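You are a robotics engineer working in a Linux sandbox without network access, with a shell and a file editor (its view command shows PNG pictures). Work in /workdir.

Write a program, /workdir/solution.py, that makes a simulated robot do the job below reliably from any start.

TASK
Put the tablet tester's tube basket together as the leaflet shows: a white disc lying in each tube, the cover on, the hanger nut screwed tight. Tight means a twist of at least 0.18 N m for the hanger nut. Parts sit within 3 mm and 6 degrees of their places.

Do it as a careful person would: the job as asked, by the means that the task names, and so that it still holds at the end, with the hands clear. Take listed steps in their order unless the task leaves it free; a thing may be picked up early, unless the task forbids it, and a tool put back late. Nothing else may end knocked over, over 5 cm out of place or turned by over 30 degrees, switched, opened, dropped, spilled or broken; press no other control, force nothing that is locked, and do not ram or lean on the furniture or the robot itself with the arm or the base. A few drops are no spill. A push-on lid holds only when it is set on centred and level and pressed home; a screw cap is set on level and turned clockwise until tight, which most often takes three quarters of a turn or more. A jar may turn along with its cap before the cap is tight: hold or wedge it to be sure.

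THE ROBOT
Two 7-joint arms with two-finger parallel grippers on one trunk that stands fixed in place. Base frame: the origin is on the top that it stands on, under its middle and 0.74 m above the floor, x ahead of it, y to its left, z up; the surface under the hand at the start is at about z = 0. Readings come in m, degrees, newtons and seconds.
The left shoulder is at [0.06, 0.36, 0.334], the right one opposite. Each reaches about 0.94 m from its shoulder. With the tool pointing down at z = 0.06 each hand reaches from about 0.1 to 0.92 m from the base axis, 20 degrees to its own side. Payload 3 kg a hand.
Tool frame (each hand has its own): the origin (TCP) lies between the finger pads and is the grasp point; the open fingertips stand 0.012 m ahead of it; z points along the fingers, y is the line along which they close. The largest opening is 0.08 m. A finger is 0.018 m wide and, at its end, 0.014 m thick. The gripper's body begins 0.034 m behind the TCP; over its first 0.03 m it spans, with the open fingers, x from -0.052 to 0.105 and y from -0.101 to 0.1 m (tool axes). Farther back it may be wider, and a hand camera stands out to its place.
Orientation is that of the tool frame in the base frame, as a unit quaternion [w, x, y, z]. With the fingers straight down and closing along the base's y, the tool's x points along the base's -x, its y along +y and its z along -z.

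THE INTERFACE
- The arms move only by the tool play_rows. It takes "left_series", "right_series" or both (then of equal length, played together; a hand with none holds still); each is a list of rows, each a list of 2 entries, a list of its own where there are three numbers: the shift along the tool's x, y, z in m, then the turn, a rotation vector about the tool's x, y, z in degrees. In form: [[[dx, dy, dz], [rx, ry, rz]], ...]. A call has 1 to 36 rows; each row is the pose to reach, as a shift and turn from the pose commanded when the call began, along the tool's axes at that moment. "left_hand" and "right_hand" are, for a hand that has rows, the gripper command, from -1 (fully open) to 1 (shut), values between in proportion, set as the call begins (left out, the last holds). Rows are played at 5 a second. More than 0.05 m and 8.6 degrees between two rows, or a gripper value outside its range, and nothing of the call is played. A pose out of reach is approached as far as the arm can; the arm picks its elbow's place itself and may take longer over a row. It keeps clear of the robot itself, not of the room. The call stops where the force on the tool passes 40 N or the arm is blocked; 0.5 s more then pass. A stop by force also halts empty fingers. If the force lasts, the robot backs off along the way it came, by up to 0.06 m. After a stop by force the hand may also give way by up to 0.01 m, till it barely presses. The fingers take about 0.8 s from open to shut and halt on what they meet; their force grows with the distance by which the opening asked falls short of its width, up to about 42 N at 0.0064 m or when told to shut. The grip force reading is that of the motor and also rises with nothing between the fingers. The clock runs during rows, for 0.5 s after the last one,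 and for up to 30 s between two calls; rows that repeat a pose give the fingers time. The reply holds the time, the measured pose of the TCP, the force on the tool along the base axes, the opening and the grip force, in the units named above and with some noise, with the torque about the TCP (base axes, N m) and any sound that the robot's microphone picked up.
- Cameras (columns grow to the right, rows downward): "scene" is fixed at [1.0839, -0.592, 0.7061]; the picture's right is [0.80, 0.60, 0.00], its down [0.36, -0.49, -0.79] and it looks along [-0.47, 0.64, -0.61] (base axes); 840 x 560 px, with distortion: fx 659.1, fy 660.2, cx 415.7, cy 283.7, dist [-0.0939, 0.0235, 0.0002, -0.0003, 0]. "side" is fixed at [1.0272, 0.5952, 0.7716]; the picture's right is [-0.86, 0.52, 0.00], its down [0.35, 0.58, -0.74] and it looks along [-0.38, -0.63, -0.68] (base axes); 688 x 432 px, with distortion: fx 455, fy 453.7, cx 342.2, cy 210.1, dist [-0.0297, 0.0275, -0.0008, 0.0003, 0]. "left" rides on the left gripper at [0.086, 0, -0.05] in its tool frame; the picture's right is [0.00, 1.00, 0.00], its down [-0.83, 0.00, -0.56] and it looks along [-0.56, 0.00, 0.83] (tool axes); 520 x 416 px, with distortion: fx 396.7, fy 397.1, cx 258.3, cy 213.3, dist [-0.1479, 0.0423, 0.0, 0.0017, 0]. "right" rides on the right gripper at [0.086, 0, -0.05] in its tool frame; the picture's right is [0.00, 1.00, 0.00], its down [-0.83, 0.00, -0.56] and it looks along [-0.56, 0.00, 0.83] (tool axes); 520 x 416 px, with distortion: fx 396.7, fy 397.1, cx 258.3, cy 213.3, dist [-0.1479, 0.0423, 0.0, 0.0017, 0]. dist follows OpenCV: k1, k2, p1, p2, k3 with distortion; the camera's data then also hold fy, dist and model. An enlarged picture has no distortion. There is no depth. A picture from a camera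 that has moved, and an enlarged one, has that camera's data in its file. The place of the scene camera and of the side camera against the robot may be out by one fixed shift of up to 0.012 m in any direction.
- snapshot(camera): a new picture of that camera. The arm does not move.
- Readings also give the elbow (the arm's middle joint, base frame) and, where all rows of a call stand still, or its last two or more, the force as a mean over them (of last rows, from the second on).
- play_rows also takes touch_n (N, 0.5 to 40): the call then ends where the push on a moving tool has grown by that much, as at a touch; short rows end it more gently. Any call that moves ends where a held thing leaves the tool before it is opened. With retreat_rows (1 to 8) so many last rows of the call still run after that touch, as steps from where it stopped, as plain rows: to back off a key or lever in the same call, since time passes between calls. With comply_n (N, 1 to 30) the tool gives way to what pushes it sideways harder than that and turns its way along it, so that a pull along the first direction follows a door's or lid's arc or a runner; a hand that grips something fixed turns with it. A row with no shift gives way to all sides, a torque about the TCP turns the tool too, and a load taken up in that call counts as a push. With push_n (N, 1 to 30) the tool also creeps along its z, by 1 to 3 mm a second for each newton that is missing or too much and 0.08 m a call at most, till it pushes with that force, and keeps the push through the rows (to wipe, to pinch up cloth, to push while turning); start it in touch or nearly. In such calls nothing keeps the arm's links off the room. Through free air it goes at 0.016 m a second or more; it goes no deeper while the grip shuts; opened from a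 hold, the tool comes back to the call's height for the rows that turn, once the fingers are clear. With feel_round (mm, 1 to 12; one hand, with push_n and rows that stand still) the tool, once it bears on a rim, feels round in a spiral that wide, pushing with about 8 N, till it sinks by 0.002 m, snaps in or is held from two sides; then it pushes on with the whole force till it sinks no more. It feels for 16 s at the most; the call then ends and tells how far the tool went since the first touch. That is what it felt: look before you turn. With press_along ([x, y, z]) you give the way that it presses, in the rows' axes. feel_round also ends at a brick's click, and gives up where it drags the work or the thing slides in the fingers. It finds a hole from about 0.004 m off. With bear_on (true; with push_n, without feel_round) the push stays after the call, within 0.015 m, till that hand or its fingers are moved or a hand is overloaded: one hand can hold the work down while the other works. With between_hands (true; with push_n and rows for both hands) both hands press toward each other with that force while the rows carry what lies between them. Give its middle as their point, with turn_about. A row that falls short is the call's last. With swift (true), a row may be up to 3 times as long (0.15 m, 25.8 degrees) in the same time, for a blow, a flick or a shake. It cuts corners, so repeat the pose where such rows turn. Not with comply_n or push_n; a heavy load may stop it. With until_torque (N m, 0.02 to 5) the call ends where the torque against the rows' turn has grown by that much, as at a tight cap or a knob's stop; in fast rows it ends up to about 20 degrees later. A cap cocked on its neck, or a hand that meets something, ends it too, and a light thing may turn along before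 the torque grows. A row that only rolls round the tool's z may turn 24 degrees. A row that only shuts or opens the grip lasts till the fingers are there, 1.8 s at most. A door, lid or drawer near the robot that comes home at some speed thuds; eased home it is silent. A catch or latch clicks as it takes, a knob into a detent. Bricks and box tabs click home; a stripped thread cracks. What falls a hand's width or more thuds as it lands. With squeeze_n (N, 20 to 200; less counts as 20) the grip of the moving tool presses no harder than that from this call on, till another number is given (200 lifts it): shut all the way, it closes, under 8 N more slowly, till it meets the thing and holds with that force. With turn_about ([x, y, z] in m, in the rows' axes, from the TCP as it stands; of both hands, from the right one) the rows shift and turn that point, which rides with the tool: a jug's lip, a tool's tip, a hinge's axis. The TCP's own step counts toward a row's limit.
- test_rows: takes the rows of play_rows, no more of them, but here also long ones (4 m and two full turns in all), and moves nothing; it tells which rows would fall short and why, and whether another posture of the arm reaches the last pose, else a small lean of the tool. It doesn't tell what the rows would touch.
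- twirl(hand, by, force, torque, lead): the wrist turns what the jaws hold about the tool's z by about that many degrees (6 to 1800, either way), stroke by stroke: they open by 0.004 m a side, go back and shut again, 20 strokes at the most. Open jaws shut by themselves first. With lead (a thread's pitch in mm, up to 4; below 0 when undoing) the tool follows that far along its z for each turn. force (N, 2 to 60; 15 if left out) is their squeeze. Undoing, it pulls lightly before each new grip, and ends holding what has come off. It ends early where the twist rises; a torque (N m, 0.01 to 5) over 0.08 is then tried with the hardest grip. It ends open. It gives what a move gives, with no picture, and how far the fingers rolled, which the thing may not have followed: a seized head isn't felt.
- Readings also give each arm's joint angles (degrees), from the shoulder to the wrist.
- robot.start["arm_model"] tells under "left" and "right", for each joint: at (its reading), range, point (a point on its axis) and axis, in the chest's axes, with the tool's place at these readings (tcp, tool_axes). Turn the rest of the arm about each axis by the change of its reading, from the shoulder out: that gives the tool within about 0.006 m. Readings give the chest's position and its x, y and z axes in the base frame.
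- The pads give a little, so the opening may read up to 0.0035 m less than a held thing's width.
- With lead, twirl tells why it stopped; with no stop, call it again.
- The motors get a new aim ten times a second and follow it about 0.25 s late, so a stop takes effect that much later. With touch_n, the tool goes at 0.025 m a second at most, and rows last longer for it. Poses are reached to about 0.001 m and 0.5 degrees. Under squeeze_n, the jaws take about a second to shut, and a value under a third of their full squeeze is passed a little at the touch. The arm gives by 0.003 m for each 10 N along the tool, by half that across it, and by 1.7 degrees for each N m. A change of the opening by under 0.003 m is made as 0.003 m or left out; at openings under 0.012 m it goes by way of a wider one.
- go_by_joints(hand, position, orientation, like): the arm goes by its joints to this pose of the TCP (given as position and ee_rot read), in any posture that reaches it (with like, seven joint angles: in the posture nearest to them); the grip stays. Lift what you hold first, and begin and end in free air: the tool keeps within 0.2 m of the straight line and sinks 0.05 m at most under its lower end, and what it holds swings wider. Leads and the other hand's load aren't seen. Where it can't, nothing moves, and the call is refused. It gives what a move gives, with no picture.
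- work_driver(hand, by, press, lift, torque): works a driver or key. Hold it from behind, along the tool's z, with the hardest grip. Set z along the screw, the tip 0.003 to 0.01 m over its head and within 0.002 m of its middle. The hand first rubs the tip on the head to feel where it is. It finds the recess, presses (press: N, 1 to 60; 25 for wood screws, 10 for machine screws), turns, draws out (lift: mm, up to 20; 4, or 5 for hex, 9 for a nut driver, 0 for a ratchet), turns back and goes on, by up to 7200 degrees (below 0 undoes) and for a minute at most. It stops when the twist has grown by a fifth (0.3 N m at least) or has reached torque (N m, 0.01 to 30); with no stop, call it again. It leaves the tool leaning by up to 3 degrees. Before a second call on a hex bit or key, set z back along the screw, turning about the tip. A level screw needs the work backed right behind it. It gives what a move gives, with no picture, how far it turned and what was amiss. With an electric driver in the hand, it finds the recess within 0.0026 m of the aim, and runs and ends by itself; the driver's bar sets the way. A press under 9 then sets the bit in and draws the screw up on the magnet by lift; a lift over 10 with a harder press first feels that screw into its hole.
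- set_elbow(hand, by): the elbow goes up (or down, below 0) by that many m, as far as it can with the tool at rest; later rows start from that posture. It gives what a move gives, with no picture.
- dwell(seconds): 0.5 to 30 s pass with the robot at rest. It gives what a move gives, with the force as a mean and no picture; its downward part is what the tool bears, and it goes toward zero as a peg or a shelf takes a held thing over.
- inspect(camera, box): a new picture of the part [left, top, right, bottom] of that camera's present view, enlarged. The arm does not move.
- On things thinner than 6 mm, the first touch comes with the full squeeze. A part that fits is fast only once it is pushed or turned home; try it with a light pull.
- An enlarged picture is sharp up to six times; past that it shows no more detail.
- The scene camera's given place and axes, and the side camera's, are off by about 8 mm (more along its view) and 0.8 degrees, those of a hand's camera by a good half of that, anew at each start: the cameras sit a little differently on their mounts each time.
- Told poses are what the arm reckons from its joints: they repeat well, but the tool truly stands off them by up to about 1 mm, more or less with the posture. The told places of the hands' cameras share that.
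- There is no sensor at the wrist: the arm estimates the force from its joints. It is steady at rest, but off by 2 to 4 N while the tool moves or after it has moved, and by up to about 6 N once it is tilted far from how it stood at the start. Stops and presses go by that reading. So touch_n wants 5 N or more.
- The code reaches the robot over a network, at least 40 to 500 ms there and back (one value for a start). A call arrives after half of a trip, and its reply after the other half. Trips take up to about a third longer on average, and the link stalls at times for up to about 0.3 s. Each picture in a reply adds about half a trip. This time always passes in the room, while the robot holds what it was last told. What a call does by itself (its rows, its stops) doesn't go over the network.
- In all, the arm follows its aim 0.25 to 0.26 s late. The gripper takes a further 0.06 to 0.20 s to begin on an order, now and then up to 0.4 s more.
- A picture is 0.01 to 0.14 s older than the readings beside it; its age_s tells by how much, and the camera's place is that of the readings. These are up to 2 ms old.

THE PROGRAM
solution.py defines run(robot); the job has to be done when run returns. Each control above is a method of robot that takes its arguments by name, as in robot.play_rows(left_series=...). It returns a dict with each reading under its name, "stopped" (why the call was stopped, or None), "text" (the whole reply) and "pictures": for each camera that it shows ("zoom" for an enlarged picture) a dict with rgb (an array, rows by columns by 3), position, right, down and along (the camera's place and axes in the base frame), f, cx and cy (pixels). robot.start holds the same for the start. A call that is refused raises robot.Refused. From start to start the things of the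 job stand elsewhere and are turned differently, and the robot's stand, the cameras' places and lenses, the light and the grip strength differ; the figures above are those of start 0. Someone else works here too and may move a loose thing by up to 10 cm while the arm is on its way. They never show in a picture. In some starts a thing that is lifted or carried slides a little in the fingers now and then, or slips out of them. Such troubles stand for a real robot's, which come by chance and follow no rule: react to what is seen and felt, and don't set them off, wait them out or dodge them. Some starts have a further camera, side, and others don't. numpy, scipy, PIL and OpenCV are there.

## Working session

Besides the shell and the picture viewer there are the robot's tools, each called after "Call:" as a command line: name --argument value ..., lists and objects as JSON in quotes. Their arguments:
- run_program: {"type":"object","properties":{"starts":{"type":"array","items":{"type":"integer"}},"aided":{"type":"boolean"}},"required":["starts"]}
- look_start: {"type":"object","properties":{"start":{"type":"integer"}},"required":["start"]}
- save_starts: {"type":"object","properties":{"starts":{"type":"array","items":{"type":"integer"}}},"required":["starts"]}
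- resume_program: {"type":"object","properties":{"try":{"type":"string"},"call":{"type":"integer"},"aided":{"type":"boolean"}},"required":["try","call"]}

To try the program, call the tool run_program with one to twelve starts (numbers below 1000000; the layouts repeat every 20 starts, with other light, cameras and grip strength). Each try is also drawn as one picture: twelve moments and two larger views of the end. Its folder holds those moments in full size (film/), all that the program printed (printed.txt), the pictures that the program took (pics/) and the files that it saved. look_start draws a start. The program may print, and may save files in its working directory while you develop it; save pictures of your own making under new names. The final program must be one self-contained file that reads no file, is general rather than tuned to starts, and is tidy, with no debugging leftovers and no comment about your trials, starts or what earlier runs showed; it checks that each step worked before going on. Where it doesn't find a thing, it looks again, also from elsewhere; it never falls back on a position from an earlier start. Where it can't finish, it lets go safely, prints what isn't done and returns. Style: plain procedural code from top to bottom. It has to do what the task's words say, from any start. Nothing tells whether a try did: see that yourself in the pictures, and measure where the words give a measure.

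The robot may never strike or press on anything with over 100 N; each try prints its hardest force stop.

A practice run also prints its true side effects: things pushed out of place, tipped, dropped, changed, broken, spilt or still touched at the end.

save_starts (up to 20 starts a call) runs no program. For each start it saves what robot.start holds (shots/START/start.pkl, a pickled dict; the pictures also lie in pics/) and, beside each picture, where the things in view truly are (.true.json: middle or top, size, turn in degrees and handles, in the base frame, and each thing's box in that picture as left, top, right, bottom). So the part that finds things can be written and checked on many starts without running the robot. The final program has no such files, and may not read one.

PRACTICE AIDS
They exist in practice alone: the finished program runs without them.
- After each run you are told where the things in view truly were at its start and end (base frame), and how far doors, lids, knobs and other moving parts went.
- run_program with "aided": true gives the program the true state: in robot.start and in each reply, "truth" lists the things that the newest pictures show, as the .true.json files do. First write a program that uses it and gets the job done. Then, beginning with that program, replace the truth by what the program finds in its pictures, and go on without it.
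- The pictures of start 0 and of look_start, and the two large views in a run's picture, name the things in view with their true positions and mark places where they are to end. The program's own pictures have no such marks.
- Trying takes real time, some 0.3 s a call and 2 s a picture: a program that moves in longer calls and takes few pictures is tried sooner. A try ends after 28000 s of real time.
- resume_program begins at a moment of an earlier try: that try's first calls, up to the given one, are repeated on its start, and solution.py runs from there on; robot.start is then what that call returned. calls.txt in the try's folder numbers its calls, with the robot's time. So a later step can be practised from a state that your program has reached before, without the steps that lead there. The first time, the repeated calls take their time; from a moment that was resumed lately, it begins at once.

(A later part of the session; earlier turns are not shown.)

```bash
cd /workdir; cat src/40_arm.py; cat src/90_run.py
```

```text
# ---------------------------------------------------------------- the arms: reach, room and moves

TIP = 12.0 * MM          # how far the fingertips stand ahead of the TCP
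WIDEST = 0.08            # the fingers' largest opening
TRAVEL = 0.145           # what travels at this height clears everything on the mat
UNSEEN = 0.29            # until the table has been surveyed, all below this height counts as taken
NEAREST_WALL = -0.56     # and so does all to the right of this y, as far ahead as the partition goes
ARM_GIVE = 0.47 * MM     # how far the commanded pose lies beyond the tool for each newton of push
FINGERS_DOWN = np.diag([-1.0, 1.0, -1.0])


def posture(yaw, pitch=0.0, roll=0.0):
    """The tool's orientation. A pitch above zero leans it so that the camera is on the upper side."""
    return Rotation.from_euler("ZYX", [yaw, pitch, roll], degrees=True).as_matrix() @ FINGERS_DOWN


def azimuth(hand, place):
    return bearing(place - S["arm"][hand]["point"][0])


def angles_of(hand, tool):
    """Yaw, pitch and roll of a tool pose, with the yaw counted the way that the wrist can turn."""
    yaw, pitch, roll = Rotation.from_matrix(tool[:3, :3] @ FINGERS_DOWN).as_euler("ZYX", degrees=True)
    middle = azimuth(hand, tool[:3, 3]) - 45.0 * SIDE[hand]
    return np.array([middle + wrap(yaw - middle), pitch, roll])


def arm_chain(hand, joints):
    """The tool's pose, and a point on each joint's axis with that axis, at these joint angles."""
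    arm, moved, points, axes = S["arm"][hand], np.eye(4), [], []
    for point, axis, angle in zip(arm["point"], arm["axis"], np.radians(joints - arm["at"])):
        points.append(carry(moved, point))
        axes.append(moved[:3, :3] @ axis)
        step = cv2.Rodrigues(axis * angle)[0]
        moved = moved @ frame(point - step @ point, step)
    return moved @ arm["tool"], np.array(points), np.array(axes)


def solve_arm(hand, tool, leeway=0.0):
    """The joints' places and axes for a tool pose, with the elbow up; or None where the arm would come near a limit."""
    swivel = -SIDE[hand] * azimuth(hand, tool[:3, 3])
    joints = np.array([swivel, 15.0, 0.0, 105.0, 0.0, 65.0, swivel + SIDE[hand] * angles_of(hand, tool)[0]])
    for _ in range(25):
        reached, points, axes = arm_chain(hand, joints)
        miss = np.r_[tool[:3, 3] - reached[:3, 3], 0.3 * cv2.Rodrigues(tool[:3, :3] @ reached[:3, :3].T)[0].ravel()]
        if norm(miss) < 1.0 * MM:
            low, high = [-120, -60, -90, 34, -100, -15, -195], [120, 85, 90, 165, 100, 160, 105]
            return (points, axes) if np.all((joints + leeway > low) & (joints - leeway < high)) else None
        change = np.c_[np.cross(axes, reached[:3, 3] - points), 0.3 * axes].T * [1, 1, 0.3, 1, 1, 1, 1]
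        step = np.degrees(change.T @ np.linalg.solve(change @ change.T + 2e-4 * np.eye(6), miss))
        joints = joints + step * [1, 1, 0.3, 1, 1, 1, 1] * min(1.0, 25.0 / np.abs(step).max())
    return None


def block(xs, ys, zs, spacing):
    """Points on the faces of a box, all given in mm."""
    lines = [np.linspace(a, b, int(np.ceil((b - a) / spacing)) + 1) for a, b in (xs, ys, zs)]
    points = np.stack(np.meshgrid(*lines), axis=-1).reshape(-1, 3)
    return points[((points == points.min(axis=0)) | (points == points.max(axis=0))).any(axis=1)] * MM


PAD = block((-9, 9), (0, 14), (-6, 12), 3.6)
FINGER = np.concatenate([block((-10, 10), (0, 14 + 0.65 * min(17, -6 - z)), (z, z), 5) for z in (-12, -18, -24, -30)])
PALM = np.concatenate(
    [block((-19, 19), (-101, 101), (-50, -34), 9), block((-31, 31), (-101, 101), (-105, -58), 13),
     block((-52, -28), (-18, 18), (-86, -49), 9), block((30, 85), (-12, 12), (-90, -72), 12),
     block((-13, 13), (-16, 16), (-13, 13), 9) @ turn([0, 1, 0], -34.0).T + np.array([96.5, 0, -67]) * MM]
    + [50 * MM * heading(20.0 * np.arange(18)) - z * UP for z in np.arange(0.11, 0.27, 0.02)])

# Balls that take in the forearm, which bulges inwards: how far each is behind the wrist and aside, and its radius.
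FOREARM = np.array([(384, 0, 110), (300, 0, 60), (240, 0, 60), (180, 40, 55), (120, 75, 45), (60, 80, 45), (0, 75, 58),
                    (0, 0, 58)]) * MM
# The gap that they keep from other things; and the least, where there is no other way, as they are wider than the arm.
ARM_GAP, LEAST_ARM_GAP = 10 * MM, -20 * MM


def hand_points(opening):
    """Points on the hand in its tool frame, and the gap that each is to keep from other things."""
    finger = np.concatenate([PAD, FINGER]) + [0.0, opening / 2, 0.0]
    gaps = np.r_[np.full(len(PAD), 0.8 * MM), np.full(len(FINGER), 2.0 * MM)]
    return np.concatenate([finger, finger * [1, -1, 1], PALM]), np.r_[gaps, gaps, np.full(len(PALM), 5.0 * MM)]


def part_points(kind):
    """Points on a part's surface, in its own frame."""
    radius, height = MODELS[kind]["radius"], MODELS[kind]["height"]
    rims = {"nut": [(radius, 0.0), (radius, 14 * MM), (9 * MM, 35 * MM), (2 * MM, height)],
            "plate": [(radius, 0.0), (radius, 6 * MM), (11 * MM, height)],
            "cover": [(radius, 0.0), (9 * MM, height)]}.get(kind, [(radius, z) for z in np.linspace(0, height, 5)])
    return np.concatenate([r * heading(15.0 * np.arange(24)) + z * UP for r, z in rims])


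def bulk_of(kind):
    """Cylinders (radius, foot, top) that enclose a part."""
    radius, height = MODELS[kind]["radius"], MODELS[kind]["height"]
    return {"plate": [(radius, 0.0, 6 * MM), (11 * MM, 0.0, height)],
            "cover": [(radius, 0.0, 2 * MM), (9 * MM, 0.0, height)],
            "nut": [(radius, 0.0, 14 * MM), (9.5 * MM, 0.0, height)]}.get(kind, [(radius, 0.0, height)])


def obstacles(but=None, basket=True):
    """The cylinders (pose, radius, foot, top) to keep clear of: pegs, loose parts and the basket."""
    found = [(frame(peg), 10 * MM, 0.0, MAT_TOP + 11 * MM) for peg in S["pegs"]]
    found += [(part["pose"], *size) for part in S["parts"] if part is not but for size in bulk_of(part["kind"])]
    if basket and "basket" in S:
        top = 86 * MM if has("tube") else 56 * MM if has("plate") else 14 * MM
        middle = (13 * MM, 149 * MM) if S["nut tried"] else (11 * MM if has("plate") else 8 * MM, 109 * MM)
        found += [(S["basket"], 48 * MM, 0.0, top), (S["basket"], middle[0], 0.0, middle[1])]
        found += [(S["basket"] @ frame(rod), 6 * MM, 0.0, 66 * MM) for rod in RODS]
    return found


def outside(*excess):
    """The distance from a solid, given how far points lie beyond each of its bounds."""
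    excess = np.stack(excess)
    return np.linalg.norm(np.maximum(excess, 0.0), axis=0) + np.minimum(excess.max(axis=0), 0.0)


def room_at(points, cylinders, floor=True):
    """How far each point is from the wall, the table, the mat, the leaflet and the cylinders."""
    room = outside(points[:, 0] - WALL_END, points[:, 1] - S["wall"])
    if "leaflet" not in S:
        return np.minimum(room, points[:, 2] - UNSEEN)
    width, height, lean = LEAFLET
    x, y, z = carry(invert(S["leaflet"] @ frame([0, 0, 0], turn([0, 1, 0], -lean))), points).T
    room = np.minimum(room, outside(x - 2 * MM, np.abs(y) - width / 2 - 5 * MM, z - height - 15 * MM))
    if floor:
        room = np.minimum(np.minimum(room, points[:, 2]), outside(beyond_mat(points), points[:, 2] - MAT_TOP))
    low, high = points[:, :2].min(axis=0) - 0.15, points[:, :2].max(axis=0) + 0.15
    for pose, radius, foot, top in cylinders:
        if np.all((pose[:2, 3] > low) & (pose[:2, 3] < high)):
            local = (points - pose[:3, 3]) @ pose[:3, :3]
            height = np.abs(local[:, 2] - (foot + top) / 2) - (top - foot) / 2
            room = np.minimum(room, outside(np.hypot(local[:, 0], local[:, 1]) - radius, height))
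    return room


def hand_room(tool, opening, cylinders):
    """The room that the pads have to spare, and the room that the rest of the hand has."""
    points, gaps = hand_points(opening)
    spare = room_at(carry(tool, points), cylinders) - gaps
    return float(spare[gaps < MM].min()), float(spare[gaps > MM].min())


def arm_room(hand, tool, leeway=0.0):
    """The room that the wrist and the forearm have at a tool pose; far below zero where the arm doesn't reach it."""
    solved = solve_arm(hand, tool, leeway)
    if solved is None:
        return -1.0
    points, axes = solved
    balls = np.r_[points[4] + SIDE[hand] * FOREARM[:, :2] @ [axes[4], -axes[5]], [carry(tool, -0.207 * UP)]]
    return float((room_at(balls, obstacles()) - np.r_[FOREARM[:, 2], 40 * MM]).min())


def arm_fits(hand, tool, leeway=0.0):
    return arm_room(hand, tool, leeway) > ARM_GAP


def path_between(hand, start, end, pace=1.0):
    """Poses along the straight way between two tool poses, easing in and out; pace 1 is the arm's usual speed."""
    a, b = angles_of(hand, start), angles_of(hand, end)
    count = int(max(1, np.ceil(max(norm(end[:3, 3] - start[:3, 3]) / 0.032, norm(b - a) / 6.0) / pace)))
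    shares = np.linspace(0.0, 1.0, count + 1)[1:]
    shares = 0.45 * shares + 0.55 * shares ** 2 * (3 - 2 * shares)
    return [frame(start[:3, 3] + s * (end[:3, 3] - start[:3, 3]), posture(*(a + s * (b - a)))) for s in shares]


def note(reading):
    """Keep a reply's readings."""
    S["now"] = reading
    for hand in HANDS:
        w, x, y, z = reading[hand + "_ee_rot"]
        position = reading[hand + "_position"] + S["sag"][hand] * UP
        S["tool"][hand] = frame(position, Rotation.from_quat([x, y, z, w]).as_matrix())
    return reading


def opening_of(hand):
    return float(S["now"][hand + "_grip_width"])


def stands_at(hand, tool):
    miss = difference(S["tool"][hand], tool)
    return norm(miss[:3]) < 2.5 * MM and norm(miss[3:]) < 0.02


def play(hand, poses, **options):
    """Play tool poses as rows. Gives the reason for a stop, or None.
    Rows count from the commanded pose, which isn't told, and the tool comes to rest a little off it each time. So the
    commanded pose is reckoned along, and drawn part of the way towards each reading. An arm that lags is given time."""
    while poses:
        count = len(poses) if len(poses) <= 36 else 28
        steps = [invert(S["aim"][hand]) @ pose for pose in poses[:count]]
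        rows = [[step[:3, 3].tolist(), Rotation.from_matrix(step[:3, :3]).as_rotvec(degrees=True).tolist()]
                for step in steps]
        stopped = note(S["robot"].play_rows(**{hand + "_series": rows}, **options))["stopped"]
        last = poses[count - 1]
        if not (stopped or "push_n" in options or stands_at(hand, last)):
            log("settling", difference(S["tool"][hand], last) * [1e3, 1e3, 1e3, 57.3, 57.3, 57.3])  # dev
            stopped = note(S["robot"].play_rows(**{hand + "_series": [[[0, 0, 0], [0, 0, 0]]] * 5}))["stopped"]
        arrived = not stopped and stands_at(hand, last)
        S["aim"][hand] = nudged(last, 0.35 * difference(S["tool"][hand], last)) if arrived else S["tool"][hand]
        if stopped:
            log("stopped", hand, stopped[:130], S["now"][hand + "_ft_force"])  # dev
            return stopped
        poses = poses[count:]
    return None


def move(hand, *tools, pace=1.0, **options):
    """Go through these tool poses in straight lines, and come to rest at the last."""
    poses, start = [], S["aim"][hand]
    for tool in tools:
        poses += path_between(hand, start, tool, pace) + [tool]
        start = tool
    stopped = play(hand, poses, **options)
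    miss = difference(S["tool"][hand], tools[-1])
    if stopped or norm(miss[:3]) > 6 * MM or norm(miss[3:]) > 0.05:
        log("MISS", miss * [1e3, 1e3, 1e3, 57.3, 57.3, 57.3], S["now"][hand + "_joint angles"])  # dev
        raise Trouble(f"the {hand} arm {'was stopped' if stopped else 'fell short'} on its way")


def lower(hand, tool, force=7.0):
    """Go slowly to a tool pose below, but no farther than the first touch. Gives how much higher the tool stays."""
    last = [shifted(tool, height * MM * UP) for height in (3.0, 2.0, 1.0, 0.0, 0.0)]
    play(hand, path_between(hand, S["aim"][hand], last[0], 0.3) + last[1:], touch_n=force)
    return S["tool"][hand][2, 3] - tool[2, 3]


def set_fingers(hand, opening, **options):
    command = float(np.clip(1.0 - opening / 0.04, -1.0, 1.0))
    play(hand, [S["aim"][hand]] * 2, **{hand + "_hand": command}, **options)


def moving_points(hand):
    """Points on the hand and on what it holds, in its tool frame. Empty fingers may open or shut on the way."""
    held = S["held"][hand]
    points = [hand_points(opening)[0][::3] for opening in ([opening_of(hand)] if held else [0.02, 0.05, WIDEST])]
    return np.concatenate(points + ([carry(held["in hand"], part_points(held["kind"]))] if held else []))


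def lifted(hand, tool, height):
    """The tool pose, raised until nothing of the hand or its load is lower than the height."""
    return shifted(tool, max(0.0, height - carry(tool, moving_points(hand))[:, 2].min()) * UP)


def route(hand, end):
    """Waypoints that lead up and across in free air, to over a tool pose; or None."""
    start, points = S["aim"][hand], moving_points(hand)
    for height, via_x in ((TRAVEL, None), (TRAVEL + 0.02, 0.53), (TRAVEL + 0.06, None), (0.24, 0.53), (0.32, 0.56)):
        up, over = lifted(hand, start, height), lifted(hand, end, height)
        ways = [up, over]
        if via_x:
            yaw, y = (angles_of(hand, up)[0] + angles_of(hand, over)[0]) / 2, (up[1, 3] + over[1, 3]) / 2
            ways.insert(1, lifted(hand, frame([via_x, y, 0.0], posture(yaw)), height))
        across = [pose for a, b in zip(ways, ways[1:]) for pose in path_between(hand, a, b)]
        if (all(room_at(carry(pose, points), obstacles()).min() > 12 * MM for pose in across)
                and all(arm_fits(hand, pose, 6.0) for pose in across[::-2])):
            return [b for a, b in zip([start] + ways, ways) if norm(difference(a, b)) > 1e-4] or [over]
    return None


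def raise_elbow(hand):
    """The elbow wanders sideways as the arm moves about, but all the room is reckoned for an elbow that is up."""
    solved = solve_arm(hand, S["tool"][hand], 20.0)
    if solved and norm(solved[0][3] - S["now"][hand + "_elbow"]) > 0.04:
        note(S["robot"].set_elbow(hand=hand, by=0.3))
        log("elbow", hand, norm(solved[0][3] - S["now"][hand + "_elbow"]) * 1e3, S["now"][hand + "_joint angles"])  # dev


def park(hand):
    """Take a hand out to its own side, clear of the work. A long way is cut in two, or the elbow would swing out."""
    place = np.array([0.46, max(0.60 * SIDE[hand], S["wall"] + 0.10), 0.32])
    way = (place[1] - S["tool"][hand][1, 3]) * SIDE[hand]
    if way > 0.25:
        travel(hand, frame(place + [0.04, -0.13 * SIDE[hand], 0.0], posture(0.0)), alone=False)
    if way > 0.04 or S["tool"][hand][2, 3] < 0.28:
        travel(hand, frame(place, posture(0.0)), alone=False)


def travel(hand, end, alone=True, **options):
    """Go to a tool pose by way of free air, with the other hand out of the way."""
    if alone:
        park(HANDS[hand == "left"])
    ways, pace = route(hand, end), 1.0 if S["held"][hand] is None else 0.8
    if ways is None:
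        raise Trouble(f"the {hand} arm has no clear way")
    move(hand, *ways, pace=pace, **options)
    raise_elbow(hand)
    if norm(difference(ways[-1], end)) > 1e-4:
        move(hand, end, pace=pace)


# ---------------------------------------------------------------- the job

MAX_MISHAPS = 6  # at one step
# Pictures that show something quite unforeseen may also end in an error of the arithmetic.
FAILURES = (Trouble, ArithmeticError, LookupError, ValueError, StopIteration, cv2.error)
SURVEY_SHIFTS = ((0.0, 0.0), (0.03, 0.07), (-0.02, -0.05), (0.02, 0.12))


def begin(robot):
    """Take in what the robot tells at the start."""
    start = robot.start
    S.clear()
    S.update(robot=robot, tool={}, arm={}, mount={}, white={}, pegs=[], parts=[], fitted=[], mistaken=[], surveys=0,
             wall=NEAREST_WALL, calibrated=set(), twist=None, held=dict.fromkeys(HANDS), sag=dict.fromkeys(HANDS, 0.0))
    S["mount error"], S["whole view"], S["nut tried"] = {hand: np.eye(4) for hand in HANDS}, {}, False
    note(start)
    chest = frame(start["chest position"], np.transpose(start["chest axes"]))
    for hand in HANDS:
        model = start["arm_model"][hand]
        tool = chest @ frame(model["tcp"], Rotation.from_matrix(np.transpose(model["tool_axes"])).as_matrix())
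        S["arm"][hand] = dict(at=np.array(model["at"]), point=carry(chest, model["point"]), tool=tool,
                              axis=unit(model["axis"]) @ chest[:3, :3].T)
        picture = start["pictures"][hand]
        camera = frame(picture["position"], axes_of(picture))
        S["mount"][hand] = invert(frame(S["tool"][hand][:3, 3], tool[:3, :3])) @ camera
        S["whole view"][hand] = make_view(hand, picture)
    S["aim"] = dict(S["tool"])


def still_loose(kind):
    """How many parts of a kind have yet to be found on the table."""
    in_hands = sum(held is not None and held["kind"] == kind for held in S["held"].values())
    return sum(step[0] == kind and step not in S["fitted"] for step in STEPS) - in_hands


def see_basket_anew(pose):
    """Make sure from close by that the basket is near this pose. Its holes look alike after a turn by 60 degrees,
    and only the rods tell the two apart."""
    hand = next(hand for hand in hands_for(dict(pose=pose)) if not S["held"][hand])
    views, model = views_round(hand, carry(pose, 0.06 * UP), basket_points(), 2, distance=0.27), basket_model()
    start = pose
    for reach, steps in ((4 * MM, SCATTER), (2 * MM, AXIS)):
        poses = [spun(pose, spin) for spin in range(-30, 30, 5)] + [shifted(pose, step) for step in steps]
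        pose = best_fit(model, poses, views, reach, stiffness(6 * MM, MM, 0.1, 4.0), 0.6 * MM)[0]
    spin = bearing((invert(start) @ pose)[:3, 0])
    near, far = (spun(pose, wrap(spin, 60.0) - spin + more) for more in (0.0, -60.0 * np.sign(wrap(spin, 60.0))))
    supports = [agreement(model, one, views) for one in (near, far)]
    S["basket"] = far if supports[1] > supports[0] + 0.045 else near
    log("basket again", supports, S["basket"][:3, 3] * 1e3, bearing(S["basket"][:3, 0]))  # dev
    return max(supports) > 0.48


def locate_basket(views):
    """Find the basket in the survey's pictures. The first time, the cameras are calibrated on it."""
    known = bearing(S.get("basket", np.eye(4))[:3, 0])
    for pose in find_basket(views):
        if len(S["calibrated"]) == 2:
            S["basket"] = frame(pose[:3, 3], turn(UP, known))
            found = see_basket_anew(S["basket"])
        else:
            S["basket"], hands = pose, sorted(HANDS, key=lambda hand: S["tool"][hand][1, 3] * SIDE[hand])
            found = all(hand in S["calibrated"] or calibrate(hand) for hand in hands)
        if found:
            return
    raise Trouble("the basket's base is not to be found")


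def survey():
    """Find the furniture, the basket and the loose parts. If some are missing or doubtful, look from elsewhere too."""
    views = []
    for _ in range(2):
        shift = SURVEY_SHIFTS[S["surveys"] % len(SURVEY_SHIFTS)]
        S["surveys"] += 1
        fresh = survey_views(shift)
        for hand in HANDS:
            S["white"].setdefault(hand, table_colour([view for view in fresh if view["hand"] == hand]))
        for view in fresh:
            colour_layers(view)
        if not views:
            if len(S["calibrated"]) < 2:
                find_furniture(fresh)
            locate_basket(fresh)
        views += fresh
        find_furniture(views)
        counts = {kind: still_loose(kind) for kind in SEAT_HEIGHTS}
        S["parts"], S["pegs"] = find_loose(views, counts)
        log("pegs", len(S["pegs"]))  # dev
        for part in S["parts"]:  # dev
            log("found", part["kind"], part["support"], part["pose"][:3, 3] * 1e3, tilt_of(part["pose"]), against(part["kind"], part["pose"]))  # dev
        if sum(part["support"] > 0.45 for part in S["parts"]) == sum(counts.values()):
            break


def choose(kind):
    """The part of a kind to take next: one that stands and can be got at, if there is one."""
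    parts = sorted([part for part in S["parts"] if part["kind"] == kind],
                   key=lambda part: (not stands(part), -part["support"]))
    if not parts:
        raise Trouble(f"no {kind} is to be found")
    handy = [part for part in parts if any(grip_from_above(hand, part) for hand in hands_for(part))]
    return handy[0] if handy else next((part for part in parts if within_grasp(part)), parts[0])


def get_clear():
    """After a mishap: note what the hands still hold, and raise them."""
    for hand in HANDS:
        note(S["robot"].dwell(seconds=0.5))
        if S["held"][hand] and not grips(hand):
            S["held"][hand] = None
        if not S["held"][hand] and opening_of(hand) < 0.012:
            set_fingers(hand, 0.012)
        raised = lifted(hand, S["aim"][hand], TRAVEL)
        play(hand, path_between(hand, S["aim"][hand], raised, 0.4) + [raised])


def holder():
    return next((hand for hand in HANDS if S["held"][hand]), None)


def take_stock(kind):
    """After a mishap a part that isn't on the table may be in the basket: in a place, or stuck on the way to one."""
    hand = next(hand for hand in hands_for(dict(pose=S["basket"])) if not S["held"][hand])
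    for step in sorted(STEPS, key=lambda step: step in S["fitted"]):
        missing = sum(part["kind"] == kind and part["support"] > 0.5 for part in S["parts"]) < still_loose(kind)
        if missing and step[0] == kind and (step not in S["fitted"] or kind == "disc") and not holder():
            check_place(hand, *step)


def fit_part(kind, number, mishaps):
    """Get a part of this kind, unless a hand still holds one well, and put it in its place."""
    doubtful = mishaps > 1
    for _ in range(3):
        hand = holder()
        if hand and (doubtful or S["held"][hand]["kind"] != kind or askew(S["held"][hand])):
            put_down(hand)
        if kind == "plate" and not holder() and mishaps < 3:
            clear_round_basket()
        hand = holder() or fetch(choose(kind))
        doubtful = not enter(hand, kind, number)
        if doubtful:
            continue
        if kind == "nut":
            start_thread(hand)
        let_go(hand, 7 * MM)
        if not check_place(hand, kind, number):
            raise Trouble(f"the {kind} is not in the basket")
        if (kind, number) in S["fitted"]:
            return
    raise Trouble(f"the {kind} does not go home")


def next_step():
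    return next((step for step in STEPS if step not in S["fitted"]), None)


def work():
    """Take the steps in their order. After a mishap, look at everything afresh and try the step again."""
    mishaps, in_all = 0, 0
    while S["twist"] is None and mishaps < MAX_MISHAPS and in_all < 4 * MAX_MISHAPS:
        try:
            checkpoint()  # dev
            if mishaps:
                get_clear()
                S["fitted"] = [step for step in S["fitted"] if step[0] != "nut"]
            if mishaps or not S["surveys"]:
                survey()
            if mishaps:
                take_stock(next_step()[0])
            if next_step():
                fit_part(*next_step(), mishaps)
            else:
                S["twist"] = screw_tight()
            mishaps = 0
        except (*FAILURES, S["robot"].Refused) as trouble:
            log("ERROR", traceback.format_exc()) if not isinstance(trouble, Trouble) else None  # dev
            print(f"At the {(next_step() or STEPS[-1])[0]}: {trouble}.")
            log("TROUBLE", trouble)  # dev
            mishaps, in_all = mishaps + 1, in_all + 1


def finish():
    """Put down what is still held, take both hands clear of the work and tell how far the job got."""
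    for hand in HANDS:
        for tidy in (get_clear, lambda: S["held"][hand] and put_down(hand), lambda: park(hand)):
            try:
                tidy()
            except (*FAILURES, S["robot"].Refused) as trouble:
                print(f"While clearing away: {trouble}.")
    if S["twist"] is None:
        undone = [kind for kind, number in STEPS if (kind, number) not in S["fitted"]]
        print("Not done: " + ", ".join(undone + ["tightening the nut"]) + ".")
    elif S["twist"] < TIGHT:
        print(f"Not done: the basket is together, but the twist on its nut reached only {S['twist']:.2f} N m.")
    else:
        print(f"The basket is together and its nut is tight, at {S['twist']:.2f} N m.")


def run(robot):
    begin(robot)
    work()
    finish()
```

```bash
cd /workdir; cat rs.sh; cat src/resume_dev.py; cat src/dev_tail.py; cat build.py; cat sm.sh; cat lg.sh
```

```text
#!/bin/bash
# rs.sh RUN CALL [body file]: build a solution that resumes from a checkpoint
cat > src/resume_dev.py <<EOT
def _run(robot):
    restore(robot, "$1", $2)
$( [ -n "$3" ] && cat $3 || echo "    work(); finish()" )
EOT
python3 build.py src/resume_dev.py
def _run(robot):
    restore(robot, "036_start80", 567)
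    note(robot.dwell(seconds=0.5)); S["aim"] = dict(S["tool"])
    hand = min(HANDS, key=lambda h: abs(S["tool"][h][1, 3]))
    S["basket"] = frame([0.56745, -0.01705, S["basket"][2, 3]], turn(UP, 93.91))
    yaws = stroke_range(hand)
    nut = S["basket"] @ seat_of("nut", 0)
    def rd(): return "%.2f/%.0f/%.1f" % (twist_on(hand), S["now"][hand + "_ft_force"][2], S["tool"][hand][2, 3] * 1e3)
    for rep, (y0, step) in enumerate([(yaws[-1], -210), (yaws[-1], -100)] + [(yaws[0], 40)] * 6 + [(yaws[0], 72)] * 5):
        nut, gap, ring = see_nut(hand, y0, nut)
        out = ["ring %.1f base %.1f" % (ring % 180, bearing(S["basket"][:3, 0]))]
        move(hand, over_nut(nut, y0, 4 * MM), pace=0.6)
        lower(hand, over_nut(nut, y0, -6 * MM), 6.0)
        close_on(hand, "nut", nut, 30.0 if step > 0 else 42.0)
        out.append("closed " + rd())
        start = S["aim"][hand]
        axis = frame((start @ S["held"][hand]["in hand"])[:3, 3])
        angles = np.r_[0.0, np.linspace(0.0, step, int(np.ceil(abs(step) / 8.0)) + 1)]
        play(hand, [axis @ frame([0, 0, 0], turn(UP, -a)) @ invert(axis) @ start for a in angles], push_n=27.0)
        out.append("end " + rd())
        S["aim"][hand] = shifted(S["tool"][hand], -ARM_GIVE * 27 * UP)
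        if rep % 2:
            note(robot.dwell(seconds=0.5)); out.append("dwell " + rd())
        S["held"][hand] = None
        set_fingers(hand, 0.04); out.append("open " + rd())
        note(robot.dwell(seconds=0.5)); out.append("dwell " + rd())
        S["aim"][hand] = S["tool"][hand]
        print(step, " ".join(out))
        nut[:2, 3] = S["basket"][:2, 3] = S["tool"][hand][:2, 3]


# ---- development aids
import pickle, traceback, time
LOG = open("log.txt", "w")
VIEWS = []
def _fmt(a):
    if isinstance(a, (float, np.floating)): return "%.2f" % a
    if isinstance(a, (np.ndarray, list, tuple)): return "[" + " ".join(_fmt(x) for x in a) + "]"
    return str(a)
def log(*a):
    LOG.write("%6.1f c%d v%d " % (S["now"]["t"], S.get("calls", 0), len(VIEWS) - 1) + " ".join(_fmt(x) for x in a) + "\n"); LOG.flush()
CHECKPOINTS = {}
def checkpoint():
    CHECKPOINTS[S.get("calls", 0)] = pickle.dumps({k: v for k, v in S.items() if k not in ("robot", "dev found", "survey", "whole view", "now")} | {"now": {k: v for k, v in S["now"].items() if k != "pictures"}})
    log("CHECKPOINT", S.get("calls", 0), "fitted", len(S["fitted"]))
def restore(robot, run, call):
    d = pickle.load(open("/workdir/runs/%s/data.pkl" % run, "rb"))
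    S.clear(); S.update(pickle.loads(d["checkpoints"][call])); S["robot"] = robot; S["whole view"] = d["state"]["whole view"]
def keep(view):
    d = {k: v for k, v in view.items() if k != "rgb"}
    d["png"] = cv2.imencode(".png", view["rgb"])[1].tobytes(); d["truth"] = S.get("dev truth"); d["read"] = {k: v for k, v in S["now"].items() if k.startswith(view["hand"])}; d["t"] = S["now"]["t"]; d["fits"] = []; d["call"] = S.get("calls", 0)
    view["number"] = len(VIEWS); VIEWS.append(d)
    return view
def against(kind, pose):
    """offset of the nearest true part from an estimate, mm"""
    T = [t for t in (S.get("dev truth") or []) if t["name"].endswith(kind)]
    if not T: return ""
    m = carry(pose, [0, 0, MODELS[kind]["height"] / 2]); t = min(T, key=lambda t: norm(m - t["centre"]))
    return "true-est " + _fmt((t["centre"] - m) * 1e3) + " true tilt %s" % t["tilt"]
_fit = fit
def fit(model, pose, views, reach, prior, screens=(), finest=0.35 * MM):
    out = _fit(model, pose, views, reach, prior, screens, finest)
    name = next((k for k, m in MODELS.items() if m is model), model)
    if "layers" not in views[0]:
        for v in views:
            if "number" in v: VIEWS[v["number"]]["fits"].append(dict(model=name, start=pose, pose=out[0], support=out[1], reach=reach, prior=prior, screens=list(screens), finest=finest, views=[w["number"] for w in views]))
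    return out
class _Counting:
    def __init__(self, robot): self._r = robot; self.start = robot.start; self.Refused = robot.Refused
    def __getattr__(self, name):
        f = getattr(self._r, name)
        def call(**k):
            r = f(**k); S["calls"] = S.get("calls", 0) + 1
            if r.get("truth") is not None: S["dev truth"] = r["truth"]
            if name not in ("snapshot", "inspect"):
                extra = [l for l in r["text"].split("\n") if not l.startswith(("t:", "stops so far", "left_", "right_", "chest", "left joints allow", "right joints allow"))]
                if extra: log("   reply", name, " / ".join(extra)[:600])
            return r
        return call
_run = run
def run(robot):
    t0 = time.process_time()
    try: _run(_Counting(robot))
    except Exception: print(traceback.format_exc()[-250:]); log(traceback.format_exc())
    finally:
        log("cpu", time.process_time() - t0)
        pickle.dump(dict(views=VIEWS, checkpoints=CHECKPOINTS, truth=robot.start.get("truth"), state={k: v for k, v in S.items() if k not in ("robot", "now", "dev found", "survey")}), open("data.pkl", "wb"))
"""python3 build.py [final]: joins src/NN_*.py into solution.py"""
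import glob,re,sys
src=''.join(open(f).read() for f in sorted(glob.glob('src/[0-9]*.py')))
if 'final' in sys.argv:
    src=''.join(l for l in src.splitlines(True) if not l.rstrip().endswith('# dev'))
    src=re.sub(r'return keep\((.*)\)\n',r'return \1\n',src)
else:
    src+=open('src/dev_tail.py').read()
    for f in sys.argv[1:]: src+='\n'+open(f).read()
compile(src,'solution.py','exec'); open('solution.py','w').write(src); print(len(src.splitlines()),'lines')
#!/bin/bash
# sm.sh RUNNUMBER: troubles of each start of a batch
for d in runs/$1_start*; do echo "== $d $(tail -1 $d/printed.txt | cut -c1-80) t=$(tail -1 $d/log.txt | cut -c1-6) $(tail -1 $d/log.txt | grep -o 'cpu.*')"; grep -E "TROUBLE|Error" $d/log.txt | cut -c8-110 | head -${2:-8}; done
#!/bin/bash
# lg.sh RUN pattern
grep -E "$2" runs/$1/log.txt | cut -c8-${3:-150}
```

Call:
run_program --starts '[132]'

```text
start 132: the program ran to its end; ended at 1336 s after 663 calls; force stops 0; side effects: none; picture: runs/046_start132/film.png
truly, at the start (base frame, m): basket base middle [0.565, 0.025, 0.063], turned 90.0 degrees; basket spacer middle [0.689, 0.011, 0.027], turned 24.0 degrees; basket guide plate middle [0.688, 0.143, 0.019], turned 92.0 degrees; basket tube middle [0.493, -0.298, 0.048], turned -113.0 degrees; basket disc middle [0.478, 0.15, 0.014], turned -12.0 degrees; basket tube middle [0.587, -0.198, 0.048], turned 90.0 degrees; basket disc middle [0.605, 0.113, 0.014], turned 117.0 degrees; basket tube middle [0.493, -0.199, 0.048], turned 55.0 degrees; basket disc middle [0.439, -0.027, 0.01], turned -2.0 degrees; basket tube middle [0.574, -0.334, 0.048], turned -102.0 degrees; basket disc middle [0.743, 0.321, 0.005], turned -168.0 degrees; basket tube middle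 [0.721, -0.078, 0.048], turned -179.0 degrees; basket disc middle [0.54, 0.411, 0.01], turned -166.0 degrees; basket tube middle [0.707, -0.201, 0.048], turned -54.0 degrees; basket disc middle [0.685, 0.307, 0.014], turned 165.0 degrees; basket cover middle [0.453, 0.275, 0.016], turned 50.0 degrees
truly, at the end (base frame, m): basket base middle [0.58, 0.021, 0.063], turned 65.0 degrees; basket spacer middle [0.581, 0.021, 0.04], turned -5.0 degrees; basket guide plate middle [0.58, 0.021, 0.068], turned 65.0 degrees; basket tube middle [0.567, -0.007, 0.054], turned -108.0 degrees; basket disc middle [0.567, -0.007, 0.02], turned -42.0 degrees; basket tube middle [0.563, 0.046, 0.054], turned -24.0 degrees; basket disc middle [0.549, 0.019, 0.02], turned 67.0 degrees; basket tube middle [0.593, 0.049, 0.054], turned 44.0 degrees; basket disc middle [0.563, 0.046, 0.02], turned -25.0 degrees; basket tube middle [0.549, 0.019, 0.054], turned -144.0 degrees; basket disc middle [0.598, -0.004, 0.02], turned 125.0 degrees; basket tube middle [0.611, 0.024, 0.054], turned 142.0 degrees; basket disc middle [0.611, 0.024, 0.02], turned 71.0 degrees; basket tube middle [0.598, -0.005, 0.054], turned -170.0 degrees; basket disc middle [0.594, 0.049, 0.02], turned 126.0 degrees; basket cover middle [0.58, 0.021, 0.1], turned -3.0 degrees
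The basket is together and its nut is tight, at 0.22 N m.
```

```bash
cd /workdir; ./lg.sh 046_start132 "TROUBLE|CHECKPOINT|stand aside|leant|twist" 190 | head -80; cat runs/046_start132/printed.txt; cat runs/045_start132/printed.txt; grep -n "" runs/045_start132/calls.txt | sed -n '1,5p'; wc -l runs/045_start132/calls.txt
```

```text
c0 v-1 CHECKPOINT 0 fitted 0
c85 v27 CHECKPOINT 85 fitted 1
c91 v29 stand aside right disc 13 way [3.16 40.24 0.00] in hand [-8.65 0.00 11.04] down [686.77 -314.46 25.07] [-20.00 40.24 0.00]
c108 v33 stand aside left disc 44 way [0.00 0.00 0.00] in hand [-0.00 -0.00 16.00] down [560.50 226.00 25.00] [-80.00 0.00 0.00]
c143 v41 CHECKPOINT 143 fitted 2
c172 v48 CHECKPOINT 172 fitted 3
c197 v55 CHECKPOINT 197 fitted 4
c226 v63 CHECKPOINT 226 fitted 5
c251 v70 CHECKPOINT 251 fitted 6
c277 v77 CHECKPOINT 277 fitted 7
c302 v84 CHECKPOINT 302 fitted 8
c331 v93 CHECKPOINT 331 fitted 9
c358 v102 CHECKPOINT 358 fitted 10
c385 v111 CHECKPOINT 385 fitted 11
c410 v120 CHECKPOINT 410 fitted 12
c437 v129 CHECKPOINT 437 fitted 13
c463 v138 CHECKPOINT 463 fitted 14
c485 v144 CHECKPOINT 485 fitted 15
c514 v151 CHECKPOINT 514 fitted 16
c532 v153 lag 4.86 False twist -0.02
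c541 v154 lag 8.16 False twist 0.00
c550 v155 lag -4.43 False twist -0.02
c559 v156 lag -0.57 False twist -0.05
c568 v157 lag -0.88 False twist 0.01
c577 v158 lag 4.59 False twist -0.02
c586 v159 lag 4.66 False twist -0.04
c596 v160 lag -3.06 False twist -0.04
c605 v161 lag -0.01 False twist 0.00
c613 v162 lag 5.50 False twist -0.01
c623 v163 lag 21.90 True twist 0.25
c633 v164 lag 74.13 True twist 0.22
c643 v165 lag 72.34 True twist 0.19
c653 v166 lag 70.91 True twist 0.22
The basket is together and its nut is tight, at 0.22 N m.
At the tube: the right arm was stopped on its way.
At the tube: the right arm was stopped on its way.
At the tube: the right arm was stopped on its way.
At the tube: no hand can get at the tube.
At the tube: no hand can get at the tube.
At the tube: no hand can get at the tube.
At the tube: no hand can get at the tube.
At the tube: no hand can get at the tube.
At the tube: no hand can get at the tube.
Not done: tube, disc, disc, disc, disc, disc, disc, cover, nut, tightening the nut.
1:1 3.5 s play_rows
2:2 4.7 s play_rows
3:3 6.7 s play_rows
4:4 10.1 s play_rows
5:5 11.3 s play_rows
713 runs/045_start132/calls.txt
```

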